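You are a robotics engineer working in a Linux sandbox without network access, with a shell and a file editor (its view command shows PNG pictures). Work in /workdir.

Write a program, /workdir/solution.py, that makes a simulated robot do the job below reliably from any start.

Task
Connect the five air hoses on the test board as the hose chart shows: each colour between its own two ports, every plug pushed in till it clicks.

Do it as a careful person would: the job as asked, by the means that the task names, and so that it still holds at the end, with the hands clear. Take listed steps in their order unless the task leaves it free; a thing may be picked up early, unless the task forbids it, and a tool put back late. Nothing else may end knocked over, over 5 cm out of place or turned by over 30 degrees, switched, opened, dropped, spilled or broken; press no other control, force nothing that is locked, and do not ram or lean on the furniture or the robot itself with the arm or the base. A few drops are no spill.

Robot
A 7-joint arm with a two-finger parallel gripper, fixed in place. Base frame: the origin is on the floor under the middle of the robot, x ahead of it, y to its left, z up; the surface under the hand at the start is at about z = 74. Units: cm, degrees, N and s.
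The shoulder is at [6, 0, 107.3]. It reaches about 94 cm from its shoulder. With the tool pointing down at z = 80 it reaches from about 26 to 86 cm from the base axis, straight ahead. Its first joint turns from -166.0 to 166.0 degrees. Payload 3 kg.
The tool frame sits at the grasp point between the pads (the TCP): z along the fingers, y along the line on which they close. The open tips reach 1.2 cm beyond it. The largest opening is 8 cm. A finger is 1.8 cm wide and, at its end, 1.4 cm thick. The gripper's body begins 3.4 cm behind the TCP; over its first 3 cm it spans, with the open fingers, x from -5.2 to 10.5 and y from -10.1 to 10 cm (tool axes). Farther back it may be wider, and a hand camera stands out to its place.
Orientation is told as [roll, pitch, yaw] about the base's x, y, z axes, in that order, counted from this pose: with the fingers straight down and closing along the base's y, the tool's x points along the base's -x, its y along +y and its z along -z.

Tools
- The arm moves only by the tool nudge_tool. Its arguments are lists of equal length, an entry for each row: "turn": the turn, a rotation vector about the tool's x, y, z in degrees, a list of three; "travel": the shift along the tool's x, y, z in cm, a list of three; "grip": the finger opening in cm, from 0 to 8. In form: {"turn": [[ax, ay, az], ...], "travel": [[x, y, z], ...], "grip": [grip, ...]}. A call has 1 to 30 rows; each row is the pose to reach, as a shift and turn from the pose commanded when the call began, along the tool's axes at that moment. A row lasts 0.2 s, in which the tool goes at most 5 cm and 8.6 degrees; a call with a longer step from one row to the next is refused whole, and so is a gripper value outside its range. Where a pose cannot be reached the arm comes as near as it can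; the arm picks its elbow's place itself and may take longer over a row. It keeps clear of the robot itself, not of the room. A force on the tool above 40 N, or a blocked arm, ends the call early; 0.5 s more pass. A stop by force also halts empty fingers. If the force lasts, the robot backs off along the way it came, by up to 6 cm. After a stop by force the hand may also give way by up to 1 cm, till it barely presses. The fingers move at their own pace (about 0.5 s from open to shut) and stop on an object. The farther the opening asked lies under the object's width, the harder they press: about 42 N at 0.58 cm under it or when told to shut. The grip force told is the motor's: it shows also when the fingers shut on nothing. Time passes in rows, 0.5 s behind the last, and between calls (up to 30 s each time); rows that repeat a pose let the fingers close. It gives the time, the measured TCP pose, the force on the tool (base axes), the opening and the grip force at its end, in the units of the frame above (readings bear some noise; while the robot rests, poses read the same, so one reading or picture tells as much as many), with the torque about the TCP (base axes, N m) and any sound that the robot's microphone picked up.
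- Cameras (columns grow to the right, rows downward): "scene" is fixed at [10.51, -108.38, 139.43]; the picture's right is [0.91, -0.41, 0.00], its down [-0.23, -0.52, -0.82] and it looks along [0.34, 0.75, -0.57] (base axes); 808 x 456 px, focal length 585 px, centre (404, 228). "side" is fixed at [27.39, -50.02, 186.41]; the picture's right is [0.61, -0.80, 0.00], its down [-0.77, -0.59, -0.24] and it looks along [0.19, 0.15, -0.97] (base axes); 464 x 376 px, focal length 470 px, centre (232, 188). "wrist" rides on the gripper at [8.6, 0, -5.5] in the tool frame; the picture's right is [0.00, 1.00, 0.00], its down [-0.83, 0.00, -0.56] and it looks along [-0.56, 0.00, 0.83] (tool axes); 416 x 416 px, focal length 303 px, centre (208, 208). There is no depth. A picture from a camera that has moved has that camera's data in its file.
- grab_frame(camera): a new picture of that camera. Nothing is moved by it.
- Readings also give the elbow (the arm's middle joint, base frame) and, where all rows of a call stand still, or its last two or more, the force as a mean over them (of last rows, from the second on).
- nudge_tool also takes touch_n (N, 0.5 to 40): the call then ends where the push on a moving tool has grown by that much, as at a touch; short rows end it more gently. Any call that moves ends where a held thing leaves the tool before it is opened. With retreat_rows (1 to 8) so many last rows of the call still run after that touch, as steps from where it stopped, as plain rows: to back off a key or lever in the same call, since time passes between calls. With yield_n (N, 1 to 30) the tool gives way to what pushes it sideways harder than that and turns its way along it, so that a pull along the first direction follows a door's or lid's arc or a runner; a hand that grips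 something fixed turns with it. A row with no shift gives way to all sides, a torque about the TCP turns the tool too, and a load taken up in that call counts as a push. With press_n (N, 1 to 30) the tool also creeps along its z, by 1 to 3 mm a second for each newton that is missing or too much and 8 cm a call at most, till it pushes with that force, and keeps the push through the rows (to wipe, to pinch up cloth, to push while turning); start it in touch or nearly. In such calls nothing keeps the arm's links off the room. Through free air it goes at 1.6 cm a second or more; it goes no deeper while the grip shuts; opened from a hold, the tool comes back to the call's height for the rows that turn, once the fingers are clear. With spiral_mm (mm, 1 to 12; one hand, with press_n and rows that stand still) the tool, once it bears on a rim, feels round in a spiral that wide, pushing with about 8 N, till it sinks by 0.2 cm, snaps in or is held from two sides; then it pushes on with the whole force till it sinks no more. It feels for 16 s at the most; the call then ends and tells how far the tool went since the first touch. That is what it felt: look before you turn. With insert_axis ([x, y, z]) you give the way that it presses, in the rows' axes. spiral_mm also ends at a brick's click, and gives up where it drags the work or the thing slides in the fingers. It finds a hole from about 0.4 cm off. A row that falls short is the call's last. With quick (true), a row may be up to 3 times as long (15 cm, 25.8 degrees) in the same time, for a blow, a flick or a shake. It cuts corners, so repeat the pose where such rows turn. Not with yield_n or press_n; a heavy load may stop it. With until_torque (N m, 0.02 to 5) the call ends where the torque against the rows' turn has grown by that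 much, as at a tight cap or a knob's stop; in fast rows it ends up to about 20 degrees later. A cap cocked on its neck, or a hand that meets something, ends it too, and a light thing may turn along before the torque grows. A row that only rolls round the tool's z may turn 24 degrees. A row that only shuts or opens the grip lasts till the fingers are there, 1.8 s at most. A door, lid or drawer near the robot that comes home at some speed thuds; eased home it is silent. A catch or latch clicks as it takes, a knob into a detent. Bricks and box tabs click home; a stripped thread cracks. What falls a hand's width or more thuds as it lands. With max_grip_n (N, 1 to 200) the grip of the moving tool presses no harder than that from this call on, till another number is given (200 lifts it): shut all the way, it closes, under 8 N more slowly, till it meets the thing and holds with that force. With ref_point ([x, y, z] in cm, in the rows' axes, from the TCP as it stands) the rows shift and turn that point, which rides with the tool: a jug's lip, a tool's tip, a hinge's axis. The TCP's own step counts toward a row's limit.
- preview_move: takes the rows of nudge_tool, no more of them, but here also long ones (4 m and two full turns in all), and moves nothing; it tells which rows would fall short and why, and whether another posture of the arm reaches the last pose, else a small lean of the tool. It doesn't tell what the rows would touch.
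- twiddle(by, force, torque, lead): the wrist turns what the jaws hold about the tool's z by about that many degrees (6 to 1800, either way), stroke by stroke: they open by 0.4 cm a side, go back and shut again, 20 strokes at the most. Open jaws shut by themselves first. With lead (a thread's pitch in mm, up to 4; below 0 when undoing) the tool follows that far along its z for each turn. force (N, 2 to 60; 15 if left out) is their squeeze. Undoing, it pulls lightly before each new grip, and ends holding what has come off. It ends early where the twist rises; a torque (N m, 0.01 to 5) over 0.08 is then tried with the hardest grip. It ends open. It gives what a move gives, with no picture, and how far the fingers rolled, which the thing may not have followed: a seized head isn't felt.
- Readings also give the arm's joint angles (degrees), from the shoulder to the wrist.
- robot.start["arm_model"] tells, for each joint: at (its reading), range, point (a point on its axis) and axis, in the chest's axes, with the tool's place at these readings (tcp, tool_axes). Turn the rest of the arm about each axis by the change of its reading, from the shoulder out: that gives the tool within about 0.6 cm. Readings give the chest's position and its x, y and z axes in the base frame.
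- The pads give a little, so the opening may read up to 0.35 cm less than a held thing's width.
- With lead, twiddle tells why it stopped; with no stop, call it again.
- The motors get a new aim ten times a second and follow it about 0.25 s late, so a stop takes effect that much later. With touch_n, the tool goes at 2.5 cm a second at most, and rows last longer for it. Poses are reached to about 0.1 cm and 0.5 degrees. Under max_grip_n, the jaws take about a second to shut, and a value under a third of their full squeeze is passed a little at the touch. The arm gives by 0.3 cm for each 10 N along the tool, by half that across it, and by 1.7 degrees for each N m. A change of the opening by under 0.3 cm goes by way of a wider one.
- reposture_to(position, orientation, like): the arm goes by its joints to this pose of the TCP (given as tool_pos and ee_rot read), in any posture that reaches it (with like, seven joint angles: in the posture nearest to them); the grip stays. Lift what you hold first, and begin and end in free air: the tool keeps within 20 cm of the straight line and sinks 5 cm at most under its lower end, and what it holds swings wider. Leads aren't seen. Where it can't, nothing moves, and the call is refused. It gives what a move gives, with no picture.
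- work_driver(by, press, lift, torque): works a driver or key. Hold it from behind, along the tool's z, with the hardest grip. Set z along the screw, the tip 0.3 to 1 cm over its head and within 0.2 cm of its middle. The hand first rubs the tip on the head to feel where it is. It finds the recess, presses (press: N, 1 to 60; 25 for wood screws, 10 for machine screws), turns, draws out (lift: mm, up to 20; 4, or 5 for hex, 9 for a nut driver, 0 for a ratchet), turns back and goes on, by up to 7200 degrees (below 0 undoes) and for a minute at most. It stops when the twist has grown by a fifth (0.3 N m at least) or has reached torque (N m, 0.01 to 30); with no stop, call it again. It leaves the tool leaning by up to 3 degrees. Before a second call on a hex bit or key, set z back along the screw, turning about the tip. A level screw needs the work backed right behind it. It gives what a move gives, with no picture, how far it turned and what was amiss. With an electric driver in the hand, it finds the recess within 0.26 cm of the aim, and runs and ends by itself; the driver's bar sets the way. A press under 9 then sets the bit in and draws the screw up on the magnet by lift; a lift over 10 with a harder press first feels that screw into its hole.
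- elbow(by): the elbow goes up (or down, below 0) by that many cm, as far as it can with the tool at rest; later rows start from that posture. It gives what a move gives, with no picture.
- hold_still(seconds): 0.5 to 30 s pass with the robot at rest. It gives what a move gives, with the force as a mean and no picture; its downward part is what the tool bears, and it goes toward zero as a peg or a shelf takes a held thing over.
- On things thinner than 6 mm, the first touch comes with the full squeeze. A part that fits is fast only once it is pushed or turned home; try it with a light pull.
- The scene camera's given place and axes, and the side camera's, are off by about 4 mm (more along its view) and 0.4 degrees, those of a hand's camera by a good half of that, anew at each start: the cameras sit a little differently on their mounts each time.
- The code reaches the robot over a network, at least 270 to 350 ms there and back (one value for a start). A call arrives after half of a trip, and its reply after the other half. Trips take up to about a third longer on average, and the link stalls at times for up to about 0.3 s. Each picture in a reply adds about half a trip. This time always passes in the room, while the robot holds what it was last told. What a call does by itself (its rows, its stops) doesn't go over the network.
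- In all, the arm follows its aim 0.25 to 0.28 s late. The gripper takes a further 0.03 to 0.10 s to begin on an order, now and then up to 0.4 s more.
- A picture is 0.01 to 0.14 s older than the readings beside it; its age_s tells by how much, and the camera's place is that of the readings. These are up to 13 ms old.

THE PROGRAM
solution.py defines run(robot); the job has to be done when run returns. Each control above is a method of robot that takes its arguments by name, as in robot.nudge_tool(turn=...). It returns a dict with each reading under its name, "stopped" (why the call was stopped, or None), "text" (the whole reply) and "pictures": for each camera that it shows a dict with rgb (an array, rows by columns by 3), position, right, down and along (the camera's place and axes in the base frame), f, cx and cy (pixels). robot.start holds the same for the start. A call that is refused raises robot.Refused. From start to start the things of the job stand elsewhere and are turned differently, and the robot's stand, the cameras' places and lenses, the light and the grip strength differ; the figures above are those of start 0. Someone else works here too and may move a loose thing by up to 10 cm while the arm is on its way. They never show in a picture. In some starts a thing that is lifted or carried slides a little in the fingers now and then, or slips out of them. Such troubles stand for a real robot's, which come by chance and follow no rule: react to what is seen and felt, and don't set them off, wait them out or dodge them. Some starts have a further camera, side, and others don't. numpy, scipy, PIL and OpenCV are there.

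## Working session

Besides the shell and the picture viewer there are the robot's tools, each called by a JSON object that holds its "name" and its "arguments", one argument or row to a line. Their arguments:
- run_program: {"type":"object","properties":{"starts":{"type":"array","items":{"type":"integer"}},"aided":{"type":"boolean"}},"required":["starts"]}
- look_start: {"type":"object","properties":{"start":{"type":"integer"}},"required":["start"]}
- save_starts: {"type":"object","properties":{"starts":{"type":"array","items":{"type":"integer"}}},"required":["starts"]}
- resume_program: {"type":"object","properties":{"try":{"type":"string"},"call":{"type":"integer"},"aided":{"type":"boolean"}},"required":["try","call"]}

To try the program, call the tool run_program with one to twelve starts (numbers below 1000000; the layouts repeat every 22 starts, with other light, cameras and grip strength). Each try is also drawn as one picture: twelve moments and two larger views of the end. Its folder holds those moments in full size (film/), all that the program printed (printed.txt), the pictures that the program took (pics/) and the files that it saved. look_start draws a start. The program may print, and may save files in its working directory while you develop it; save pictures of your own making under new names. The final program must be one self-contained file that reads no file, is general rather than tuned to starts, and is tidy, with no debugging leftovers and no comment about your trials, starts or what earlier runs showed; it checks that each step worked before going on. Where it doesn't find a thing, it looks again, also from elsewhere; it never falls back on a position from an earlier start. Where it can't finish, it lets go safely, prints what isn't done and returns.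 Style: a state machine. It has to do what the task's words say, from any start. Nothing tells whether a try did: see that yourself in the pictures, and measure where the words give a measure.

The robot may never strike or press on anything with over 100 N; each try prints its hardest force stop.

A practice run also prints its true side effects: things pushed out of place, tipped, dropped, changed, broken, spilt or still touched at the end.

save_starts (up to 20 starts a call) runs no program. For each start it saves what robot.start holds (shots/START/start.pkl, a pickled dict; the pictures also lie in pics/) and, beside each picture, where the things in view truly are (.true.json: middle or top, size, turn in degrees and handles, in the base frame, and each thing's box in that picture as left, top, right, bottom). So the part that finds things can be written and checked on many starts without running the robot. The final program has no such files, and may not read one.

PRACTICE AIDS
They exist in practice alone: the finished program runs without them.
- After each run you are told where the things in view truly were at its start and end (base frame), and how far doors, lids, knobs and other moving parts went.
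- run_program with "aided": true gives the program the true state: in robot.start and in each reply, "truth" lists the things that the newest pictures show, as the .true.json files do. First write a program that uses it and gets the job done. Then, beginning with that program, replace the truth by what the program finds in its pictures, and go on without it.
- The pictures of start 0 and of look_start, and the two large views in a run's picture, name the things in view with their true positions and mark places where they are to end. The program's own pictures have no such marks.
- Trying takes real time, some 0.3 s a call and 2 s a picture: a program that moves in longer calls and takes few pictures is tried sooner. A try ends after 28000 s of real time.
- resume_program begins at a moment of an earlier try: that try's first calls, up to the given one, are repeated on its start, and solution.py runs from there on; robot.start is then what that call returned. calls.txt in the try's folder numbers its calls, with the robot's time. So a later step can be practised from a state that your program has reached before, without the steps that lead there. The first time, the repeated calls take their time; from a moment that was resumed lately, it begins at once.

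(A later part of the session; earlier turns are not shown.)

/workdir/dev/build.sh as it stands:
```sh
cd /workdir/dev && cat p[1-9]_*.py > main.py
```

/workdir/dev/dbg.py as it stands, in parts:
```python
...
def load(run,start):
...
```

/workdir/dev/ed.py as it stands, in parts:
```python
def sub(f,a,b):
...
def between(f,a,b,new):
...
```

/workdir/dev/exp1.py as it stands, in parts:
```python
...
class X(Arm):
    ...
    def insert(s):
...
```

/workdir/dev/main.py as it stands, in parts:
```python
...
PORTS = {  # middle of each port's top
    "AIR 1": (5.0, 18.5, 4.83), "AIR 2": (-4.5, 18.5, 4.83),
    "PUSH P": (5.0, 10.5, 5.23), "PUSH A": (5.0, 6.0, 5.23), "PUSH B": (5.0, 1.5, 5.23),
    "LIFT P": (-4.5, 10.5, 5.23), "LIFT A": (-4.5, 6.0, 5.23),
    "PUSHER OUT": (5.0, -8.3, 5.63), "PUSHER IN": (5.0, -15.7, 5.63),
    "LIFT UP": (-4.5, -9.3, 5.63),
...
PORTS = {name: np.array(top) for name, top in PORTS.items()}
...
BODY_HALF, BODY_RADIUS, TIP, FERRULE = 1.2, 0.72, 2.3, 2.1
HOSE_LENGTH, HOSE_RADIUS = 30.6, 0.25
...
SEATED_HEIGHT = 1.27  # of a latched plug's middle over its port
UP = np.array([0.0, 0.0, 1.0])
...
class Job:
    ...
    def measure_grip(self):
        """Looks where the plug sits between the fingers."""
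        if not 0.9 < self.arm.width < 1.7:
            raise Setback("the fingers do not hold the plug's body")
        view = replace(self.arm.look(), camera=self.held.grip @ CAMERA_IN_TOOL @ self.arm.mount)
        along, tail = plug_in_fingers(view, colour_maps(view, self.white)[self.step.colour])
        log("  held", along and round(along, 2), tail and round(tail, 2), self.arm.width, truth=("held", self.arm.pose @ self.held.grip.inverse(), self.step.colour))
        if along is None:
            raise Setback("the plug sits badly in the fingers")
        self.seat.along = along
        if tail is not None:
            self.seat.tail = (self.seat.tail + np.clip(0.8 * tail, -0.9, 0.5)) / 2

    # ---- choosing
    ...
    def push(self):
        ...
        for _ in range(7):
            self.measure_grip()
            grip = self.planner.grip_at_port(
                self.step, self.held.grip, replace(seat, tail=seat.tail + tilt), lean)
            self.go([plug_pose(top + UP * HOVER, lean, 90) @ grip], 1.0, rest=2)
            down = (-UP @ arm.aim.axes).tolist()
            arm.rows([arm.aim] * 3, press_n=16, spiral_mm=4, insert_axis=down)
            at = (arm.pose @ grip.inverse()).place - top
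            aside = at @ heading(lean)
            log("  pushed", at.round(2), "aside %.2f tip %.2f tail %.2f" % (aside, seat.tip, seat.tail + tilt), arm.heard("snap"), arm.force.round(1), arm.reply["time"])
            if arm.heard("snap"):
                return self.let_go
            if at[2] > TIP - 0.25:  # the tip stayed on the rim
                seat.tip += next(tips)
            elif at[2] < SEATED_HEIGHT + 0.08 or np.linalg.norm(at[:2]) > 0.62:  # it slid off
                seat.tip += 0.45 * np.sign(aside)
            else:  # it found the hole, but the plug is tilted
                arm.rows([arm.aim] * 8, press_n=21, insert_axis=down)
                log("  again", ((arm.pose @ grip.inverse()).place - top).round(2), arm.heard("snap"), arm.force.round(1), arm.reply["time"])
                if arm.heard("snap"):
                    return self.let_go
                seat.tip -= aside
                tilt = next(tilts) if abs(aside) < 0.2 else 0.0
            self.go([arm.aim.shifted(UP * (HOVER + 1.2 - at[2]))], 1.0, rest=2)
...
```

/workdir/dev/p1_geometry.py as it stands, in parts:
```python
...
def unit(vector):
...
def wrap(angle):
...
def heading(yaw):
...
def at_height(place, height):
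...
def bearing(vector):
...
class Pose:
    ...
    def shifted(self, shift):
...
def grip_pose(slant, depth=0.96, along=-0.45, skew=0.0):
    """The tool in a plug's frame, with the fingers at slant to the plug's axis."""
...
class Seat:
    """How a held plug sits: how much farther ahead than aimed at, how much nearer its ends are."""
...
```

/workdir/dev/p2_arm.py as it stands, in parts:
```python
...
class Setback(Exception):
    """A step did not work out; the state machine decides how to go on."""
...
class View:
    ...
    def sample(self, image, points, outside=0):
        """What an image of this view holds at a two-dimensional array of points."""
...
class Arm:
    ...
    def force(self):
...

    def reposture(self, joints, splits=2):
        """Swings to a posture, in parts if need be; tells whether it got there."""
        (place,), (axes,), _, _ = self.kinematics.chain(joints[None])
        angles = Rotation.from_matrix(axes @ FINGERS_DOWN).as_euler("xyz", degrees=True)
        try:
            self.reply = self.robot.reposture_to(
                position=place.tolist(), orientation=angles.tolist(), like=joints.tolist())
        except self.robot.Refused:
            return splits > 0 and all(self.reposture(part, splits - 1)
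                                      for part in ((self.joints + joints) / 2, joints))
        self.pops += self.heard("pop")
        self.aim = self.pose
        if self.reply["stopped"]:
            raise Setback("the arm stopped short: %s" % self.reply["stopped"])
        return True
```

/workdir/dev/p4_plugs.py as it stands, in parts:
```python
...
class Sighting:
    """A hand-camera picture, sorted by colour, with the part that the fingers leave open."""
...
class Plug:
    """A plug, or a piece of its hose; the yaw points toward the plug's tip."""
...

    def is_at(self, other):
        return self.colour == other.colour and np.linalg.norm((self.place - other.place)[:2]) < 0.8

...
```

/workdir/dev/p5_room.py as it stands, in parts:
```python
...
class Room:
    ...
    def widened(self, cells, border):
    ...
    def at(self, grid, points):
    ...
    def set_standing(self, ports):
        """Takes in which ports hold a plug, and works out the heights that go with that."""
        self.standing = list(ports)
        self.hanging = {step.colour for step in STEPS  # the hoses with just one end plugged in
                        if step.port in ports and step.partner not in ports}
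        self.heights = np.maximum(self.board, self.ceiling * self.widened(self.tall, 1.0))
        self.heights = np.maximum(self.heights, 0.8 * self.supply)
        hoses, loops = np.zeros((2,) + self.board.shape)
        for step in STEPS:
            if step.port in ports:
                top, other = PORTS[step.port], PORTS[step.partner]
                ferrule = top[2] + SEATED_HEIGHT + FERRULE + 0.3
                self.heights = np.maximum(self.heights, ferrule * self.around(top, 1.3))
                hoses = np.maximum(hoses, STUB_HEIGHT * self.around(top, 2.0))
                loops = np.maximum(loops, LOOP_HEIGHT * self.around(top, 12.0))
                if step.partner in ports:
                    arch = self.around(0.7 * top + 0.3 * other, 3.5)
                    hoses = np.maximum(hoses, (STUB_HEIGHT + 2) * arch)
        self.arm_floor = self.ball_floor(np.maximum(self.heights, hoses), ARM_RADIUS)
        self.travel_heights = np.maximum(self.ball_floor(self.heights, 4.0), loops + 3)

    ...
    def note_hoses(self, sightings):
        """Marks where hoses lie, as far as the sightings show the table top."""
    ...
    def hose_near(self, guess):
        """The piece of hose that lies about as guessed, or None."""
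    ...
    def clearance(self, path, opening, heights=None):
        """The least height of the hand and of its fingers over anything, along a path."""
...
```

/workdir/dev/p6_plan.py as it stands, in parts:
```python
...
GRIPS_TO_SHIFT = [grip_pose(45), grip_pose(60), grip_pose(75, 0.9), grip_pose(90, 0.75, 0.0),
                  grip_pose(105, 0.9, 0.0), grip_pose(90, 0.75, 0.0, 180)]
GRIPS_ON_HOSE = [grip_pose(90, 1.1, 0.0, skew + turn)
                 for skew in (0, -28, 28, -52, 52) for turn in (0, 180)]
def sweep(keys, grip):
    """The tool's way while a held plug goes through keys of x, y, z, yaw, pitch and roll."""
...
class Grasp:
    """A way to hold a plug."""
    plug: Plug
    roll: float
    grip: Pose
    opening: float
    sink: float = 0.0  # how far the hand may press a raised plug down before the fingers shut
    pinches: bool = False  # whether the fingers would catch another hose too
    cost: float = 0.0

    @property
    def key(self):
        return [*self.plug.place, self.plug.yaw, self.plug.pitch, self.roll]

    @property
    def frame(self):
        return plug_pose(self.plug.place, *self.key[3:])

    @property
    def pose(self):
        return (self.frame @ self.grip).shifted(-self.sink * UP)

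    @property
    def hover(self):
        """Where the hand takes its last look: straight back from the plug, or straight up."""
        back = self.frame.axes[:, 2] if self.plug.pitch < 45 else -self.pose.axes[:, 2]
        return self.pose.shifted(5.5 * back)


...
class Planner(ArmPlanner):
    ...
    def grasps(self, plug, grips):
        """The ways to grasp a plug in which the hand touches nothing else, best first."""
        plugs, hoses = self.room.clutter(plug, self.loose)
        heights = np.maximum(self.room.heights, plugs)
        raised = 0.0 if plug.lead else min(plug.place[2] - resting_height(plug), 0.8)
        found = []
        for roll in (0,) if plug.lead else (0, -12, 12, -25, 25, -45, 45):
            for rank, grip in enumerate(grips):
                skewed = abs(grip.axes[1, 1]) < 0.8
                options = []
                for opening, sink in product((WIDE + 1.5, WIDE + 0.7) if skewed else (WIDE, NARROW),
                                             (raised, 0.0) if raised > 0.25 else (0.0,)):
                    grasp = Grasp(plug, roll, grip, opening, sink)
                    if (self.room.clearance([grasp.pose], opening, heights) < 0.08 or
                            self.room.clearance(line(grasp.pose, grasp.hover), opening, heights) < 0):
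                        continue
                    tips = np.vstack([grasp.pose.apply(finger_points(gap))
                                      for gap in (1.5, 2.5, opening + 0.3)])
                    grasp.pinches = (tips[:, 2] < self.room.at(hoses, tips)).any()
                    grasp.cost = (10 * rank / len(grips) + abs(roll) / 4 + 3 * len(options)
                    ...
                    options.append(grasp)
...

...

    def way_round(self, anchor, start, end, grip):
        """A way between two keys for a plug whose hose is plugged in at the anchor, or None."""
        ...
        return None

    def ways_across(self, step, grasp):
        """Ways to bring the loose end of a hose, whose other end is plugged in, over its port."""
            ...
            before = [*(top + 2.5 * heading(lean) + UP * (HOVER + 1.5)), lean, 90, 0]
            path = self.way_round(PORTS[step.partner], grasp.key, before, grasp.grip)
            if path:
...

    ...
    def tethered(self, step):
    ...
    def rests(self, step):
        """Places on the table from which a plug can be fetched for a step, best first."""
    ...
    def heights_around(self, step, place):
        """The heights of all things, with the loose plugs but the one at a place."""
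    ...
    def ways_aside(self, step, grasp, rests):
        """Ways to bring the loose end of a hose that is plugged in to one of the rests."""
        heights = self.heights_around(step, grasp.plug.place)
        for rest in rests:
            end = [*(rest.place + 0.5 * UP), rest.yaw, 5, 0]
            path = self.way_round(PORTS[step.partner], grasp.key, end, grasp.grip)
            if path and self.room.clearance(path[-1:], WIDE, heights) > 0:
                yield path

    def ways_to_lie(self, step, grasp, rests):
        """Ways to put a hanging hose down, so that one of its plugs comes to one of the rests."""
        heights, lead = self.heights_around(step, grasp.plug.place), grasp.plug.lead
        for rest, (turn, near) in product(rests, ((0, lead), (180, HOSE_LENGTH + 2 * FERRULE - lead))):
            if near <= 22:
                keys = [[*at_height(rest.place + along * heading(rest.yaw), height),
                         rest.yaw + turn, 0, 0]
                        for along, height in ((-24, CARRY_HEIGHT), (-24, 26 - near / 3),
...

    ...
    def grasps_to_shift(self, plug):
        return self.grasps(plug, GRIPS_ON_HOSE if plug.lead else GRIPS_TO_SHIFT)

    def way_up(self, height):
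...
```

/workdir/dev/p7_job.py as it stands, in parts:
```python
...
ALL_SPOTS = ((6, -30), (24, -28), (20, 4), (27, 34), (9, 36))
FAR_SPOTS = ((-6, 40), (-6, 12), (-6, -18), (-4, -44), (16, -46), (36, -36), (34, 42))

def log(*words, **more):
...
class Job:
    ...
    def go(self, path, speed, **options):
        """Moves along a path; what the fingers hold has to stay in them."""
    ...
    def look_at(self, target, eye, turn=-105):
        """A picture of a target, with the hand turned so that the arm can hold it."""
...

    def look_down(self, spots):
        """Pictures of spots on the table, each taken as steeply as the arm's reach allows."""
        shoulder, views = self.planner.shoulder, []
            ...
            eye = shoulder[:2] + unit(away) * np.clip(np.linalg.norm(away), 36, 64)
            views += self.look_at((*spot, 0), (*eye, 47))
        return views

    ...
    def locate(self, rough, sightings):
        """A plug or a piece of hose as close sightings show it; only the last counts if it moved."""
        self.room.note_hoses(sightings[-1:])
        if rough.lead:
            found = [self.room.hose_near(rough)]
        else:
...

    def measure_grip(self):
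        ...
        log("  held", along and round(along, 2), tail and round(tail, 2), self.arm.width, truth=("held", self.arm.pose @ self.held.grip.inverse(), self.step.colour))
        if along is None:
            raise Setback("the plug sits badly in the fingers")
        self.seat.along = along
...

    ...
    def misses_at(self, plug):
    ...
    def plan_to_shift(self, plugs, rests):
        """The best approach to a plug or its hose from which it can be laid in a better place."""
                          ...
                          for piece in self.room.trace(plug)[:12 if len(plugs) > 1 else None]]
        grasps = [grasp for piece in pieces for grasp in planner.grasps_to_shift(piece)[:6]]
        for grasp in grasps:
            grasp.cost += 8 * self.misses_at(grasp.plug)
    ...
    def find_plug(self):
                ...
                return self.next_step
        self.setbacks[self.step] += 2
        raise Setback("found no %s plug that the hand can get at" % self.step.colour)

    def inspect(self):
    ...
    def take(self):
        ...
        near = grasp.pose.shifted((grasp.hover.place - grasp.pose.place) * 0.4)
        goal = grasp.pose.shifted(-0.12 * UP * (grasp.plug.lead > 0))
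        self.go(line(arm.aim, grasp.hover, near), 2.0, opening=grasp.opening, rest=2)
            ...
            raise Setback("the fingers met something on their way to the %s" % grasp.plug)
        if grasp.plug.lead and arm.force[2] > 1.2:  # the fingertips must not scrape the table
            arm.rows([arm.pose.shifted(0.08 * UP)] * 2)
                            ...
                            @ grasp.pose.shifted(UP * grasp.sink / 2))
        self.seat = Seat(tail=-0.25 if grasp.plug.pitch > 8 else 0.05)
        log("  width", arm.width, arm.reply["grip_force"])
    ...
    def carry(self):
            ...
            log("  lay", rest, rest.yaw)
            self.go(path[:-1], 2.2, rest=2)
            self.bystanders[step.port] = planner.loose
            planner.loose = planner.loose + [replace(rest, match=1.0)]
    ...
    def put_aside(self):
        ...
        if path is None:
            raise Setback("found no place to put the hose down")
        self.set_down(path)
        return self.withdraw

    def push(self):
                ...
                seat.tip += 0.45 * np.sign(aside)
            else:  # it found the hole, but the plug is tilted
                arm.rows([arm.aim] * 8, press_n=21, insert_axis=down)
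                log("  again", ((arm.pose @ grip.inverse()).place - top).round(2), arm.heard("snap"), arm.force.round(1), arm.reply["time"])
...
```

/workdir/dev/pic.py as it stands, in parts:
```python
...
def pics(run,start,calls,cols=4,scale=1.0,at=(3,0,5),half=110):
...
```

```bash
cd /workdir/dev; cat ed.py; cat > e1.py <<'E'
from ed import *
sub('p2_arm.py','''    def reposture(self, joints, splits=2):''','''    def wait(self, seconds):
        self.reply = self.robot.hold_still(seconds=seconds)

    def reposture(self, joints, splits=2):''')

sub('p4_plugs.py','''    def is_at(self, other):''','''    @property
    def lying_hose(self):
        return self.lead > 0 and self.place[2] < 1

    def is_at(self, other):''')
open('p4_plugs.py','a').write('''def follow_hose(step, sightings):
    """The pieces of a hose that rises from a step's partner port and that are well seen in the air."""
    shades = [cv2.GaussianBlur(sighting.maps[step.colour], (0, 0), 1.0) * sighting.open
              + 0.4 * (1 - sighting.open) for sighting in sightings]

    def shown(points):
        return np.array([sighting.view.sample(shade, points, 0.4)
                         for sighting, shade in zip(sightings, shades)])

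    bends = [angle * heading(yaw) for angle in (6, 13, 24) for yaw in range(0, 360, 45)] + [0 * UP]
    turns = Rotation.from_rotvec(bends, degrees=True).as_matrix()
    paths = (PORTS[step.partner] + UP * (SEATED_HEIGHT + FERRULE))[None, None]
    frames, costs = np.eye(3)[None], np.zeros(1)
    for _ in range(int(HOSE_LENGTH)):  # the best few hundred curves, grown by 1 cm at a time
        frames = frames[:, None] @ turns
        ends = paths[:, -1:] + frames[..., 2]
        costs = (costs[:, None] + np.square(bends).sum(1) / 2500 - shown(ends).mean(0)).ravel()
        order, ends = np.argsort(costs), ends.reshape(-1, 3)
        best = order[np.sort(np.unique(np.rint(5 * ends[order]), axis=0, return_index=True)[1])[:600]]
        paths = np.concatenate([paths[best // len(turns)], ends[best, None]], 1)
        frames, costs = frames.reshape(-1, 3, 3)[best], costs[best]
    path, pieces = paths[0], []
    sure = np.sort(shown(path[None])[:, 0], 0)[-2] > 0.5
    for k in range(14, len(path) - 1, 2):
        axis = unit(path[k + 1] - path[k - 1])
        if sure[k - 1:k + 2].all() and sure[3:k].mean() > 0.7 and path[k, 2] > 1.5:
            pieces.append(Plug(step.colour, path[k], bearing(axis), -np.degrees(np.arcsin(axis[2])),
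                               lead=HOSE_LENGTH + FERRULE - k, exact=True))
    return pieces


''')

sub('p5_room.py','''        self.heights = np.maximum(self.heights, 0.8 * self.supply)''','''        self.heights = np.maximum(self.heights, 0.9 * self.widened(self.supply, 0.3))''')

sub('p6_plan.py','''        for roll in (0,) if plug.lead else (0, -12, 12, -25, 25, -45, 45):''','''        for roll in (0,) if plug.lying_hose else (0, -12, 12, -25, 25, -45, 45):''')
between('p6_plan.py','''    def way_round(self, anchor, start, end, grip):''','''    def ways_across(''','''    def way_round(self, step, grasp, end):
        """The way from a grasp to a key for a hose that is plugged in, round that port; or None."""
        anchor, start, end = PORTS[step.partner], np.array(grasp.key), np.array(end)
        end[3] = start[3] + wrap(end[3] - start[3])
        offsets = start[:2] - anchor[:2], end[:2] - anchor[:2]
        (first, last), (far, near) = map(bearing, offsets), map(np.linalg.norm, offsets)
        scale = 1 - grasp.plug.lead / HOSE_LENGTH
        lifted = start + [*(6 * UP - heading(first) * np.clip(far - 22 * scale, 0, 4)), 0, 3, 0]
        before = end + [*(5 * UP - heading(last) * np.clip(near - 22, 0, 4)), 0, 0, 0]
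        for swing, summit in ((10, 19), (7, 20), (14, 17), (18, 15)):
            keys = [start, lifted]
            for share, radius, height in (
                    (0.25, 18 * scale, max(summit - 4, lifted[2] - 2)), (0.55, swing * scale, summit),
                    (0.8, (swing * scale + near) / 2, summit - 1)):
                key = start + share * (end - start)
                key[:3] = at_height(anchor + min(radius, max(far, near))
                                    * heading(first + share * (last - first)), height)
                key[4] = start[4] + share ** 0.6 * (end[4] - start[4])
                keys.append(key)
            path = sweep(keys + [before, end], grasp.grip)
            if self.room.clearance(path[4:-3], 1.3) > 0.3:
                return path
        return None

''')
sub('p6_plan.py','''self.way_round(PORTS[step.partner], grasp.key, before, grasp.grip)''','''self.way_round(step, grasp, before)''')
sub('p6_plan.py','''        heights = self.heights_around(step, grasp.plug.place)
        for rest in rests:
            end = [*(rest.place + 0.5 * UP), rest.yaw, 5, 0]
            path = self.way_round(PORTS[step.partner], grasp.key, end, grasp.grip)
''','''        heights, lead = self.heights_around(step, grasp.plug.place), grasp.plug.lead
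        for rest in rests:
            place = rest.place + (0.5 + 0.35 * lead) * UP - 0.85 * lead * heading(rest.yaw)
            path = self.way_round(step, grasp, [*place, rest.yaw, 5 + min(lead, 10), 0])
''')
sub('p6_plan.py','''        return self.grasps(plug, GRIPS_ON_HOSE if plug.lead else GRIPS_TO_SHIFT)
''','''        if plug.lead and not plug.lying_hose:
            return self.grasps(plug, [grip_pose(np.clip(steep - plug.pitch, 40, 140), 0.2, 0.0, turn)
                                      for steep in (100, 75, 125) for turn in (0, 180)])
        return self.grasps(plug, GRIPS_ON_HOSE if plug.lead else GRIPS_TO_SHIFT)
''')

f='p7_job.py'
sub(f,'''FAR_SPOTS = (''','''SETTLING = 18.0  # seconds till a hanging hose has stopped swinging
FAR_SPOTS = (''')
sub(f,'''    def look_down(self, spots):
        """Pictures of spots on the table, each taken as steeply as the arm's reach allows."""''','''    def look_down(self, spots, target=None):
        """Pictures from over spots, as far as the arm reaches, of those spots or of one target."""''')
sub(f,'''            views += self.look_at((*spot, 0), (*eye, 47))''','''            views += self.look_at((*spot, 0) if target is None else target, (*eye, 47))''')
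sub(f,'''        self.room.note_hoses(sightings[-1:])
        if rough.lead:
            found = [self.room.hose_near(rough)]''','''        self.room.note_hoses(sightings[-1:])
        if rough.lead:
            found = [self.room.hose_near(rough) if rough.lying_hose else rough]''')
sub(f,'''        if along is None:
            raise Setback("the plug sits badly in the fingers")''','''        if along is None or along < -0.5:
            raise Setback("the plug sits badly in the fingers")''')
sub(f,'''        grasps = [grasp for piece in pieces for grasp in planner.grasps_to_shift(piece)[:6]]
''','''        grasps = [grasp for piece in pieces if self.misses_at(piece) < 3
                  for grasp in planner.grasps_to_shift(piece)[:6]]
''')
sub(f,'''        self.setbacks[self.step] += 2
        raise Setback("found no %s plug that the hand can get at" % self.step.colour)
''','''        return self.find_hose

    def find_hose(self):
        """Plans to move a plug that the hand cannot get at by taking its hose in the air."""
        step, planner = self.step, self.planner
        if planner.tethered(step) and self.shifts[step] < self.MAX_SHIFTS + 2:
            port = PORTS[step.partner]
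            outward = bearing(port - planner.shoulder) + 25 * self.setbacks[step]
            views = self.look_down([(port + 15 * heading(outward + turn))[:2]
                                    for turn in (-135, -45, 45, 135)], port)
            if len(views) > 1:
                self.rests = planner.rests(step)
                pieces = follow_hose(step, [Sighting(view, self.white, 8.0) for view in views])
                log("  arch", [(p.lead, p.place.round(1).tolist(), round(p.yaw), round(p.pitch)) for p in pieces])
                self.approach = self.plan_to_shift(pieces, self.rests)
                if self.approach:
                    return self.inspect
        self.setbacks[step] += 1
        raise Setback("found no %s plug that the hand can get at" % step.colour)
''')
sub(f,'''        goal = grasp.pose.shifted(-0.12 * UP * (grasp.plug.lead > 0))''','''        goal = grasp.pose.shifted(-0.12 * UP * grasp.plug.lying_hose)''')
sub(f,'''        if grasp.plug.lead and arm.force[2] > 1.2:''','''        if grasp.plug.lying_hose and arm.force[2] > 1.2:''')
sub(f,'''        self.seat = Seat(tail=-0.25 if grasp.plug.pitch > 8 else 0.05)''','''        self.seat = Seat(0.0, 0.0, -0.25) if grasp.plug.pitch > 8 else Seat(0.0, 0.1, 0.05)''')
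sub(f,'''            self.go(path[:-1], 2.2, rest=2)
            self.bystanders''','''            self.arm.wait(SETTLING)
            self.go(path[:-1], 2.2, rest=2)
            self.bystanders''')
sub(f,'''            raise Setback("found no place to put the hose down")
''','''            raise Setback("found no place to put the hose down")
        self.arm.wait(SETTLING)
''')
sub(f,'''            else:  # it found the hole, but the plug is tilted
''','''            elif np.linalg.norm(at[:2]) > 0.3:  # it went in askew
                seat.tip -= aside
            else:  # it found the hole, but the plug is tilted
''')
E
python e1.py; sh build.sh; python -c "import main"; tail -5 p4_plugs.py; grep -n "def follow_hose" -B4 p4_plugs.py
```

```text
def sub(f,a,b):
    s=open(f).read(); assert s.count(a)==1,(f,a[:60],s.count(a)); open(f,'w').write(s.replace(a,b))
def between(f,a,b,new):
    s=open(f).read(); assert s.count(a)==1,(f,a,s.count(a)); i=s.index(a); j=s.index(b,i); open(f,'w').write(s[:i]+new+s[j:])
            pieces.append(Plug(step.colour, path[k], bearing(axis), -np.degrees(np.arcsin(axis[2])),
                               lead=HOSE_LENGTH + FERRULE - k, exact=True))
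    return pieces


288-        plug = replace(plug, place=plug.place - 0.2 * UP, pitch=max(plug.pitch - 5, 0))
289-    return plug and settled(plug)
290-
291-
292:def follow_hose(step, sightings):
```

```bash
cd /workdir/dev; export OMP_NUM_THREADS=1; for s in 11 15; do python lg.py 22 $s -a | grep -A6 -B2 "pushed.*False" | grep "held\|pushed\|again\|stopped" | cut -c1-190 | tail -12; echo; done; python lg.py 22 0 | grep -B8 -A12 "SETBACK" | cut -c1-200;  python lg.py 22 10 -a| grep -B12 -A3 "SETBACK" | cut -c1-220; python lg.py 22 15 -a| grep -B5 -A1 "SETBACK" | cut -c1-260
```

```text
 [183 nudge_tool t=420.0] ['stopped in row 3: it sank and bears again, or is held from two sides; the commanded pose is now the measured one']
[183] pushed [-0.06 -0.01 1.59] aside -0.06 tip -0.15 tail -0.12 False [-0.8 0.6 5.8] 420.0
[184] again [-0. -0.01 1.54] False [-3.2 1. 19.4] 422.6
[186] held -0.92 None 1.23 | [-1.09 0.05 -0.26]
 [188 nudge_tool t=441.6] ['stopped in row 3: the held thing left the tool; the commanded pose is now the measured one']
[188] pushed [ 0.82 -0.27 1.27] aside 0.82 tip -0.09 tail 0.38 False [-0.2 0.1 7.2] 441.6
[301] held 0.06 -0.02 1.36 | [ 0.08 -0.05 0.03]
 [303 nudge_tool t=648.5] ['stopped in row 3: it sank and bears again, or is held from two sides; the commanded pose is now the measured one']
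[303] pushed [0.04 0.8 1.18] aside 0.71 tip 0.08 tail 0.03 False [-0.2 -0.5 7.3] 648.5
[305] held -0.22 -0.71 1.36 | [-0.13 -0.02 0.14]
 [307 nudge_tool t=657.4] ['heard: snap', 'stopped in row 3: it sank and bears again, or is held from two sides; the commanded pose is now the measured one']
[307] pushed [0.02 0.05 1.33] aside 0.06 tip 0.53 tail -0.27 True [-0.4 0.4 5.7] 657.4

[288] held 0.04 0.16 1.34 | [-0.02 0.04 0.09]
 [290 nudge_tool t=595.0] ['stopped in row 3: it sank and bears again, or is held from two sides; the commanded pose is now the measured one']
[290] pushed [-0.52 -0.48 1.34] aside -0.52 tip 0.08 tail 0.07 False [0.1 0.5 7.6] 595.0
[292] held 0.12 0.27 1.34 | [-0.04 0.04 -0.03]
 [294 nudge_tool t=604.3] ['heard: snap', 'stopped in row 3: it sank and bears again, or is held from two sides; the commanded pose is now the measured one']
[294] pushed [0.08 0.07 1.17] aside 0.08 tip -0.37 tail 0.14 True [0.6 0.3 5.6] 604.3

[264] lay blue [15.2 43. 0.9] 30.0
[266] held -0.08 None 1.34 | [-0.03 0.06 0. ]
[268] pushed [-0.05 -0.08 1.33] aside 0.04 tip 0.08 tail 0.08 True [-1.5 -0.2 5.8] 554.5
[272] stands [0.02 0. 1.17] 0.96 | [-0.09 -0.02 -0.12]
[280] plan ['blue [15.1 42.7 0.9]'] ('blue [15.1 42.7 0.9]', (0.8), (8.33)) []
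[285] close [14.98 42.73 1.06] 44.3 15.7 0.95 0.0 True | [-0.1 -0.06 -0.06]
[285] grasp 0.0 0.0 0 46.0 [-0.45 0. 0.75] [ 0. -1. 0.] 3.2
[289] held None None 1.33 | [0.97 0. 0. ]
[290] SETBACK the plug sits badly in the fingers
[299] plan ['blue [15.8 43.5 0.6]'] ('blue [15.8 43.5 0.6]', (3.3), (8.0)) ['blue [25.9 33.1 0.6]']
[305] close [15.7 43.42 0.95] 49.5 14.8 0.96 0.0 True | [-0.04 0.04 -0.04]
[305] grasp 0.0 0.0 0 45.0 [-0.45 0. 0.96] [ 0. -1. 0.] 3.2
[320] plan ['blue [23.9 33.4 0.9]'] ('blue [23.9 33.4 0.9]', (-0.7), (8.33)) []
[325] close [23.78 33.43 1.1 ] 6.2 14.2 0.96 0.0 True | [-0.06 -0.06 -0.09]
[325] grasp 0.0 0.0 0 46.0 [-0.45 0. 0.75] [ 0. -1. 0.] 3.2
[329] held -0.24 -0.06 1.23 | [-0.21 -0.05 -0.05]
[331] held -0.24 None 1.23 | [-0.24 -0.02 -0.05]
[333] pushed [0.05 0.03 1.29] aside 0.05 tip 0.08 tail -0.15 True [-0.4 -0.7 6.5] 692.7
[337] stands [-0.01 0.08 1.16] 0.94 | [-0.11 -0.1 0. ]
[345] plan ['red [ 1.5 -35.1 1.1]'] ('red [ 1.5 -35.1 1.1]', (2.6), (14.33)) []
[350] close [ 1.43 -35.11 1.04] -97.7 19.1 0.96 0.0 True | [ 0.03 -0.13 0. ]
 [ 49. 31. 90. 105. -52. 105. -37.]] 412.0
[200] loose ['b [15.6 -9.7 1. ] 75 17 0.96', 'r [20.8 39.1 0.6] 74 0 0.96', 'r [11. 5.9 0.6] -104 0 0.95']
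[200] plan ['red [20.8 39.1 0.6]', 'red [11. 5.9 0.6]'] ('red [20.8 39.1 0.6]', (-7.0), (1.66)) []
[200] == inspect 418.5 PUSHER OUT
[200] swing [ 50. 29. 88. 105. -50. 103. -38.] [[ 56. 31. 49. 100. -11. 72. 11.]
 [ 80. 23. 10. 105. 56. 55. 68.]] 418.5
[206] close [20.9 39.1 0.65] 74.7 0.0 0.97 0.0 True | [-0.01 0.03 0.06]
[206] grasp 1.66 0.0 0 42.0 [-0.45 0. 0.96] [ 0. -1. 0.] 3.2
[206] == take 430.4 PUSHER OUT
[208] down 0.13 [ 1.6 -0.5 2.6]
 [209 nudge_tool t=436.5] ['stopped in row 1: the force on the tool passed its limit at 40 N
[209] width 2.32 0.2
[210] SETBACK the fingers missed the red [20.9 39.1 0.6]
[210] == withdraw 436.5 PUSHER OUT
[213] out
[213] == next_step 441.9 PUSHER OUT
 [81 nudge_tool t=155.8] ['heard: snap', 'stopped in row 3: it sank and bears again, or is held from two sides; the commanded pose is now the measured one']
[81] pushed [0.07 0.06 1.17] aside 0.08 tip 0.08 tail 0.13 True [-0.5 0.2 5.2] 155.8
[81] == let_go 155.8 LIFT UP
[85] stands [0.04 0. 1.14] 0.95 | [-0.17 0.06 0.04]
 [86 nudge_tool t=164.2] ["out of reach, approached as far as the arm can: row 7 (row 7: the arm would meet the robot's body; short by 1.8 cm and 0.0 degrees)"]
[87] SETBACK the arm stopped short: out of reach
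[87] == withdraw 164.2 LIFT UP
--
[177] loose ['b [ 13.9 -12.4 0.6] 78 0 0.96', 'b [ 7.8 -46.3 0.6] -102 0 0.94', 'y [ -2.4 -42.2 1.2] -100 21 0.93', 'r [ 26.6 -37.6 0.6] -80 0 0.96']
[177] plan ['red [ 26.6 -37.6 0.6]'] ('red hose at [ 22.6 -11.7 0.2]', (8.8), (21.83)) ['red [12. 40. 0.6]']
[177] == inspect 352.2 PUSHER OUT
[177] swing [ 40. 20. 29. 92. -52. 67. -34.] [[61. 23. 3. 83. -1. 74. -5.]] 352.2
[182] close [ 22.67 -11.71 0.25] -74.6 0.0 0.96 26.5 True | [-8.57 0.37 0.4 ]
[183] SETBACK cannot get at the red hose at [ 22.7 -11.7 0.2]
[183] == withdraw 363.6 PUSHER OUT
```

```bash
cd /workdir/dev; export OMP_NUM_THREADS=1; python lg.py 22 10 206 232 -a | cut -c1-250; python - <<'E'
import dbg,pic
L=dbg.load(22,10)
for c in (207,208,209,210): print(c,L[c][0],L[c][2]['text'][:420].replace('\n',' | '))
pic.pics(22,10,[204,206,213,226],at=(20,39,2),half=70)
E
```

```text
[206] close [20.9 39.1 0.65] 74.7 0.0 0.97 0.0 True | [-0.01 0.03 0.06]
[206] grasp 1.66 0.0 0 42.0 [-0.45 0. 0.96] [ 0. -1. 0.] 3.2
[206] == take 430.4 PUSHER OUT
[208] down 0.13 [ 1.6 -0.5 2.6]
 [209 nudge_tool t=436.5] ['stopped in row 1: the force on the tool passed its limit at 40 N
[209] width 2.32 0.2
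[210] SETBACK the fingers missed the red [20.9 39.1 0.6]
[210] == withdraw 436.5 PUSHER OUT
[213] out
[213] == next_step 441.9 PUSHER OUT
[213] == find_plug 441.9 PUSHER OUT
[213] swing [ 74. 14. 14. 119. 58. 54. 63.] [[ 93. 21. 32. 88. -38. 95. -52.]] 441.9
[222] loose ['b [15.5 -9.7 1. ] 73 15 0.96', 'r [20.9 39.1 0.6] 74 0 0.97', 'r [10.9 5.7 0.6] -104 0 0.94']
[222] plan ['red [20.9 39.1 0.6]', 'red [10.9 5.7 0.6]'] ('red [20.9 39.1 0.6]', (-7.6), (1.66)) []
[222] == inspect 456.0 PUSHER OUT
[222] swing [ 67. 3. 19. 110. -30. 87. -52.] [[ 80. 23. 9. 105. 56. 55. 68.]] 456.0
[227] close [20.91 39.05 0.65] 74.4 0.0 0.96 0.0 True | [-0.07 0.02 0.06]
[227] grasp 1.66 0.0 0 42.0 [-0.45 0. 0.96] [ 0. -1. 0.] 3.2
[227] == take 466.6 PUSHER OUT
[229] down 0.1 [ 0.9 -0.7 -0.9]
[230] width 1.39 23.3
[231] held -0.14 -0.06 1.39 | [-0.14 -0.05 0.17]
[231] == carry 473.8 PUSHER OUT
[232] swing [ 96. 5. -3. 98. -3. 78. 109.] [[ 86. 52. -51. 43. -3. 104. 69.]] 479.5
207 nudge_tool time: 433.1 | tool_pos: [-9.22, 62.53, 77.71] | ee_rot: [-0.5, 48.1, -15.8] | ft_force: [-0.2, -0.3, 0.9] | mean force: [-0.23, 0.12, -0.08] | moment: [-0.03, -0.02, 0.0] | gripper_width: 3.21 | grip_force: 0.0 | joint angles: [81.4, 43.8, 17.1, 107.4, 71.2, 35.7, 45.8] | elbow: [7.61, 27.69, 124.57] | joints allow a turn about the tool's z of: [70.0, -340.0] | chest position: [0.0, 0.01, 107.3] | chest axes: [[1.0, 0.0, 0.0], [0.0, 1.0, 0.
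208 nudge_tool time: 435.4 | tool_pos: [-9.11, 62.26, 75.49] | ee_rot: [0.2, 48.1, -15.3] | ft_force: [0.5, 1.6, 2.6] | moment: [-0.04, 0.04, 0.0] | gripper_width: 3.17 | grip_force: 0.1 | joint angles: [82.1, 46.4, 16.2, 106.3, 73.4, 35.3, 42.5] | elbow: [7.58, 28.16, 123.55] | joints allow a turn about the tool's z of: [70.0, -330.0] | chest position: [0.0, 0.01, 107.3] | chest axes: [[1.0, 0.0, 0.0], [0.0, 1.0, 0.0], [0.0, 0.0, 1.0]]
209 nudge_tool time: 436.5 | tool_pos: [-9.17, 62.16, 75.49] | ee_rot: [-0.1, 47.8, -15.3] | ft_force: [0.2, -0.8, 0.9] | mean force: [0.72, -0.69, 4.6] | moment: [0.01, 0.01, -0.01] | gripper_width: 2.32 | grip_force: 0.2 | joint angles: [82.4, 46.3, 16.0, 106.4, 72.8, 35.4, 43.1] | elbow: [7.61, 28.26, 123.37] | joints allow a turn about the tool's z of: [70.0, -330.0] | chest position: [0.0, 0.01, 107.3] | chest axes: [[1.0, 0.0, 0.0], [0.0, 1.0, 0.0],
210 grab_frame taken
```

View /workdir/v/a.png

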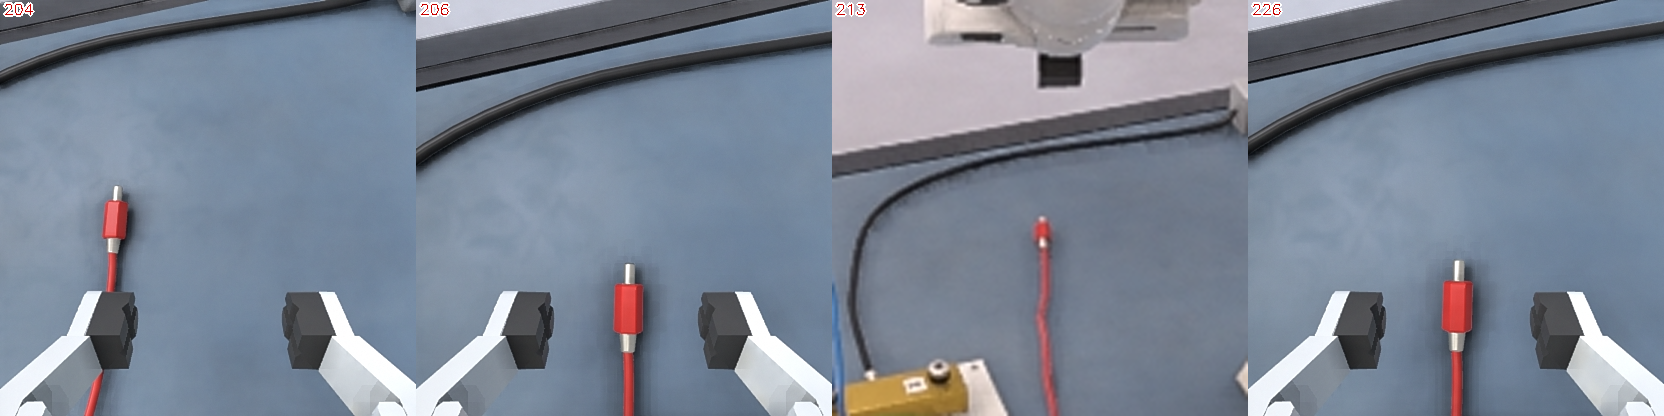

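```bash
cd /workdir/dev; cat > e2.py <<'E'
from ed import *
f='p7_job.py'
sub(f,'''        if grasp.plug.lying_hose and arm.force[2] > 1.2:''','''        if arm.force[2] > 1.2:''')
sub(f,'''            elif np.linalg.norm(at[:2]) > 0.3:  # it went in askew
                seat.tip -= aside
''','')
sub(f,'''            elif at[2] < SEATED_HEIGHT + 0.08 or np.linalg.norm(at[:2]) > 0.62:  # it slid off
''','''            elif at[2] < SEATED_HEIGHT + 0.08 or np.hypot(aside, 2.6 * across) > 0.62:  # it slid off
''')
sub(f,'''            aside = at @ heading(lean)
''','''            aside, across = at @ heading(lean), at @ heading(lean + 90)
''')
sub(f,'''        self.seat.along = along
''','''        self.seat.along = along
        if self.arm.width < 1.3 and self.seat.tip == 0:  # it has rolled onto its flats, and outward
            self.seat.tip = -0.12
''')
E
python e2.py; sh build.sh; cat > res.py <<'E'
"""resume helper: solution.py -> res.go(robot,run,start,call,state): the Job as snapshotted, going on from next_step"""
import main,snap,wrap
def go(robot,run,start,call,state='next_step',only=None,fix=None):
    def setup(job):
        J=snap.load(run,start,call,state)
        for k,v in vars(J).items():
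            if k not in('arm','room','planner'): setattr(job,k,v)
        for k in('board','mount','opening'): setattr(job.arm,k,getattr(J.arm,k))
        job.arm.aim=job.arm.pose
        vars(job.room).update(vars(J.room)); job.planner.loose=J.planner.loose
        job.setbacks.clear(); job.shifts.clear()
        if only: job.todo=lambda:[s for s in main.STEPS if s.port in only and s.port not in job.seated]; job.check_board=job.finish
        job.find_board=job.next_step
        if fix: fix(job)
    wrap.go(robot,setup)
E
cat > ../solution.py <<'E'
import sys,os; sys.path.insert(0,'/workdir/dev')
import res
def run(robot):
    s=int(os.getcwd().split('start')[-1])
    c,only={8:(143,['LIFT A']),11:(195,['LIFT A']),14:(275,['PUSH P'])}[s]
    res.go(robot,22,s,c,only=only)
E
for s in 8 11 14; do python lg.py 22 $s -a | grep "== next_step" | tr '\n' ' '; echo; done
```

```text
[26] == next_step 33.8 None [56] == next_step 97.6 PUSHER IN [87] == next_step 162.6 LIFT UP [118] == next_step 233.1 LIFT P [143] == next_step 286.0 AIR 2 [190] == next_step 355.3 LIFT A [232] == next_step 418.0 LIFT A [274] == next_step 477.9 LIFT A [299] == next_step 532.8 PUSHER OUT [333] == next_step 600.9 PUSHER OUT [358] == next_step 660.1 AIR 1 [389] == next_step 724.6 AIR 1 [415] == next_step 776.8 PUSH P [440] == next_step 830.2 PUSH A [466] == next_step 881.0 PUSH B 
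[26] == next_step 33.2 None [56] == next_step 94.7 PUSHER IN [87] == next_step 160.5 LIFT UP [117] == next_step 226.9 LIFT P [143] == next_step 283.1 AIR 2 [193] == next_step 449.2 LIFT A [233] == next_step 515.5 LIFT A [279] == next_step 587.8 LIFT A [313] == next_step 665.9 PUSHER OUT [344] == next_step 734.5 AIR 1 [370] == next_step 784.8 PUSH P [395] == next_step 835.3 PUSH A [421] == next_step 889.5 PUSH B 
[27] == next_step 37.6 None [58] == next_step 108.3 PUSHER IN [90] == next_step 180.6 LIFT UP [121] == next_step 243.7 LIFT P [147] == next_step 295.6 AIR 2 [173] == next_step 347.6 LIFT A [198] == next_step 407.3 PUSHER OUT [230] == next_step 473.6 PUSHER OUT [260] == next_step 545.3 AIR 1 [278] == next_step 578.0 PUSH P [297] == next_step 614.0 PUSH P [315] == next_step 651.9 PUSH P [333] == next_step 687.9 PUSH P [351] == next_step 723.8 PUSH P [368] == next_step 758.8 PUSH P [385] == next_step 794.1 PUSH P [410] == next_step 845.7 PUSH A [436] == next_step 900.2 PUSH B 
```

```bash
cd /workdir; sed -i 's/11:(195/11:(193/; s/14:(275/14:(278/' solution.py; cat solution.py
```

```text
import sys,os; sys.path.insert(0,'/workdir/dev')
import res
def run(robot):
    s=int(os.getcwd().split('start')[-1])
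    c,only={8:(143,['LIFT A']),11:(193,['LIFT A']),14:(278,['PUSH P'])}[s]
    res.go(robot,22,s,c,only=only)
```

{"name": "resume_program", "arguments": {
  "try": "022_start8",
  "call": 143,
  "aided": true
}}

```text
start 8: the program ran to its end; ended at 275 s after 0 calls; force stops 0; side effects: none; picture: runs/025_start8/film.png
truly, at the start (base frame, cm): blue air hose middle [49.9, 53.3, 74.4]; blue hose plug middle [32.8, 56.0, 74.6], turned 83.0 degrees; blue hose plug middle [66.9, 49.3, 74.6], turned 73.0 degrees; blue air hose middle [6.4, 61.0, 74.4]; blue hose plug middle [-11.0, 61.0, 74.6], turned 90.0 degrees; blue hose plug middle [23.8, 61.0, 74.6], turned 90.0 degrees; red air hose middle [60.9, 54.5, 74.4]; red hose plug middle [44.1, 58.9, 74.6], turned 75.0 degrees; red hose plug middle [77.8, 50.0, 74.6], turned 75.0 degrees; yellow air hose middle [9.2, 56.9, 74.4]; yellow hose plug middle [-8.2, 56.6, 74.6], turned 91.0 degrees; yellow hose plug middle [26.6, 57.2, 74.6], turned 91.0 degrees; green air hose middle [5.2, 65.4, 74.4]; green hose plug middle [-12.1, 66.2, 74.6], turned 87.0 degrees; green hose plug middle [22.6, 64.6, 74.6], turned 87.0 degrees
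truly, at the end (base frame, cm): blue air hose middle [49.9, 53.3, 74.4]; blue hose plug middle [32.8, 56.0, 74.6], turned 83.0 degrees; blue hose plug middle [66.9, 49.3, 74.6], turned 73.0 degrees; blue air hose middle [13.1, 37.0, 89.2]; blue hose plug middle [19.0, 37.0, 80.4], turned -153.0 degrees; blue hose plug middle [11.0, 37.0, 80.0], turned 140.0 degrees; red air hose middle [60.9, 54.5, 74.4]; red hose plug middle [44.1, 58.9, 74.6], turned 75.0 degrees; red hose plug middle [77.8, 50.0, 74.6], turned 75.0 degrees; yellow air hose middle [56.8, 42.4, 81.6]; yellow hose plug middle [45.2, 46.5, 80.8], turned 6.0 degrees; yellow hose plug middle [71.8, 37.5, 75.0], turned 41.0 degrees; green air hose middle [51.1, 35.8, 81.8]; green hose plug middle [38.9, 37.0, 80.8], turned 9.0 degrees; green hose plug middle [66.4, 37.3, 75.0], turned 75.0 degrees; hose chart middle [23.4, 78.1, 87.3], turned 3.0 degrees
 "/workdir/dev/main.py", line 1606, in run
    log("==", state.__name__, self.arm.reply["time"], self.step and self.step.port)
    ~~~^^^^^^^^^^^^^^^^^^^^^^^^^^^^^^^^^^^^^^^^^^^^^^^^^^^^^^^^^^^^^^^^^^^^^^^^^^^^
  File "/workdir/dev/wrap.py", line 10, in log
    if w[0]=='==': snap.dump(job,R.n,w[1],sf)
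                   ~~~~~~~~~^^^^^^^^^^^^^^^^^
  File "/workdir/dev/snap.py", line 8, in dump
    pickle.dump((n,name,zlib.compress(pickle.dumps(d),1)),f); f.flush()
                                      ~~~~~~~~~~~~^^^
AttributeError: Can't get local object 'go.<locals>.setup.<locals>.<lambda>'
```

{"name": "resume_program", "arguments": {
  "try": "022_start11",
  "call": 193,
  "aided": true
}}

```text
start 11: the program ran to its end; ended at 442 s after 0 calls; force stops 1, the hardest at 40 N; side effects: none; picture: runs/026_start11/film.png
truly, at the start (base frame, cm): blue air hose middle [51.6, -49.9, 74.4]; blue hose plug middle [51.5, -32.5, 74.6], turned 0.0 degrees; blue hose plug middle [51.7, -67.3, 74.6], turned 0.0 degrees; blue air hose middle [64.7, -12.6, 74.4]; blue hose plug middle [66.4, 4.7, 74.6], turned -6.0 degrees; blue hose plug middle [62.9, -29.9, 74.6], turned -6.0 degrees; red air hose middle [57.8, -50.9, 74.4]; red hose plug middle [58.9, -33.6, 74.6], turned -4.0 degrees; red hose plug middle [56.8, -68.3, 74.6], turned -4.0 degrees; yellow air hose middle [52.1, -7.9, 74.4]; yellow hose plug middle [50.1, 9.4, 74.6], turned 7.0 degrees; yellow hose plug middle [54.2, -25.1, 74.6], turned 7.0 degrees; green air hose middle [60.6, 0.4, 74.4]; green hose plug middle [59.9, 17.8, 74.6], turned 2.0 degrees; green hose plug middle [61.3, -17.0, 74.6], turned 2.0 degrees
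truly, at the end (base frame, cm): blue air hose middle [51.6, -49.9, 74.4]; blue hose plug middle [51.5, -32.5, 74.6], turned 0.0 degrees; blue hose plug middle [51.7, -67.3, 74.6], turned 0.0 degrees; blue air hose middle [36.2, -2.9, 80.6]; blue hose plug middle [32.0, -14.0, 80.4], turned 144.0 degrees; blue hose plug middle [46.4, 8.6, 74.8], turned 110.0 degrees; red air hose middle [57.8, -50.9, 74.4]; red hose plug middle [58.9, -33.6, 74.6], turned -4.0 degrees; red hose plug middle [56.8, -68.3, 74.6], turned -4.0 degrees; yellow air hose middle [38.8, -52.0, 82.0]; yellow hose plug middle [41.5, -40.2, 80.8], turned -84.0 degrees; yellow hose plug middle [37.8, -67.5, 75.0], turned -27.0 degrees; green air hose middle [30.0, -45.8, 81.8]; green hose plug middle [32.0, -33.8, 80.8], turned -81.0 degrees; green hose plug middle [29.0, -61.3, 75.0], turned -29.0 degrees
 "/workdir/dev/main.py", line 1606, in run
    log("==", state.__name__, self.arm.reply["time"], self.step and self.step.port)
    ~~~^^^^^^^^^^^^^^^^^^^^^^^^^^^^^^^^^^^^^^^^^^^^^^^^^^^^^^^^^^^^^^^^^^^^^^^^^^^^
  File "/workdir/dev/wrap.py", line 10, in log
    if w[0]=='==': snap.dump(job,R.n,w[1],sf)
                   ~~~~~~~~~^^^^^^^^^^^^^^^^^
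  File "/workdir/dev/snap.py", line 8, in dump
    pickle.dump((n,name,zlib.compress(pickle.dumps(d),1)),f); f.flush()
                                      ~~~~~~~~~~~~^^^
AttributeError: Can't get local object 'go.<locals>.setup.<locals>.<lambda>'
```

{"name": "resume_program", "arguments": {
  "try": "022_start14",
  "call": 278,
  "aided": true
}}

```text
start 14: the program ran to its end; ended at 587 s after 0 calls; force stops 0; side effects: none; picture: runs/027_start14/film.png
truly, at the start (base frame, cm): blue air hose middle [57.3, 51.0, 74.5]; blue hose plug middle [42.9, 60.4, 74.7], turned 42.0 degrees; blue hose plug middle [73.7, 46.2, 74.6], turned 82.0 degrees; blue air hose middle [9.9, 59.6, 74.4]; blue hose plug middle [-7.5, 59.9, 74.6], turned 89.0 degrees; blue hose plug middle [27.3, 59.4, 74.6], turned 89.0 degrees; red air hose middle [51.3, 54.4, 74.4]; red hose plug middle [34.2, 57.7, 74.6], turned 79.0 degrees; red hose plug middle [68.4, 52.0, 74.6], turned 86.0 degrees; yellow air hose middle [9.1, 54.4, 74.4]; yellow hose plug middle [-8.3, 53.4, 74.6], turned 93.0 degrees; yellow hose plug middle [26.5, 55.4, 74.6], turned 93.0 degrees; green air hose middle [1.5, 65.1, 74.4]; green hose plug middle [-15.4, 61.1, 74.6], turned 103.0 degrees; green hose plug middle [18.5, 69.0, 74.6], turned 103.0 degrees
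truly, at the end (base frame, cm): blue air hose middle [-0.8, 46.8, 80.4]; blue hose plug middle [-16.4, 50.6, 74.8], turned 54.0 degrees; blue hose plug middle [11.0, 46.5, 80.0], turned 61.0 degrees; blue air hose middle [8.6, 42.9, 80.7]; blue hose plug middle [-2.7, 53.7, 74.8], turned 19.0 degrees; blue hose plug middle [19.0, 37.0, 80.4], turned 24.0 degrees; red air hose middle [47.3, 55.3, 76.5]; red hose plug middle [54.4, 70.8, 74.6], turned -32.0 degrees; red hose plug middle [41.7, 40.8, 76.5], turned -74.0 degrees; yellow air hose middle [56.6, 42.8, 81.1]; yellow hose plug middle [45.2, 46.5, 80.8], turned 4.0 degrees; yellow hose plug middle [72.0, 39.0, 74.9], turned 58.0 degrees; green air hose middle [32.6, 39.0, 88.3]; green hose plug middle [38.8, 37.0, 80.8], turned 9.0 degrees; green hose plug middle [23.5, 37.0, 80.4], turned 121.0 degrees
 "/workdir/dev/main.py", line 1606, in run
    log("==", state.__name__, self.arm.reply["time"], self.step and self.step.port)
    ~~~^^^^^^^^^^^^^^^^^^^^^^^^^^^^^^^^^^^^^^^^^^^^^^^^^^^^^^^^^^^^^^^^^^^^^^^^^^^^
  File "/workdir/dev/wrap.py", line 10, in log
    if w[0]=='==': snap.dump(job,R.n,w[1],sf)
                   ~~~~~~~~~^^^^^^^^^^^^^^^^^
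  File "/workdir/dev/snap.py", line 8, in dump
    pickle.dump((n,name,zlib.compress(pickle.dumps(d),1)),f); f.flush()
                                      ~~~~~~~~~~~~^^^
AttributeError: Can't get local object 'go.<locals>.setup.<locals>.<lambda>'
```

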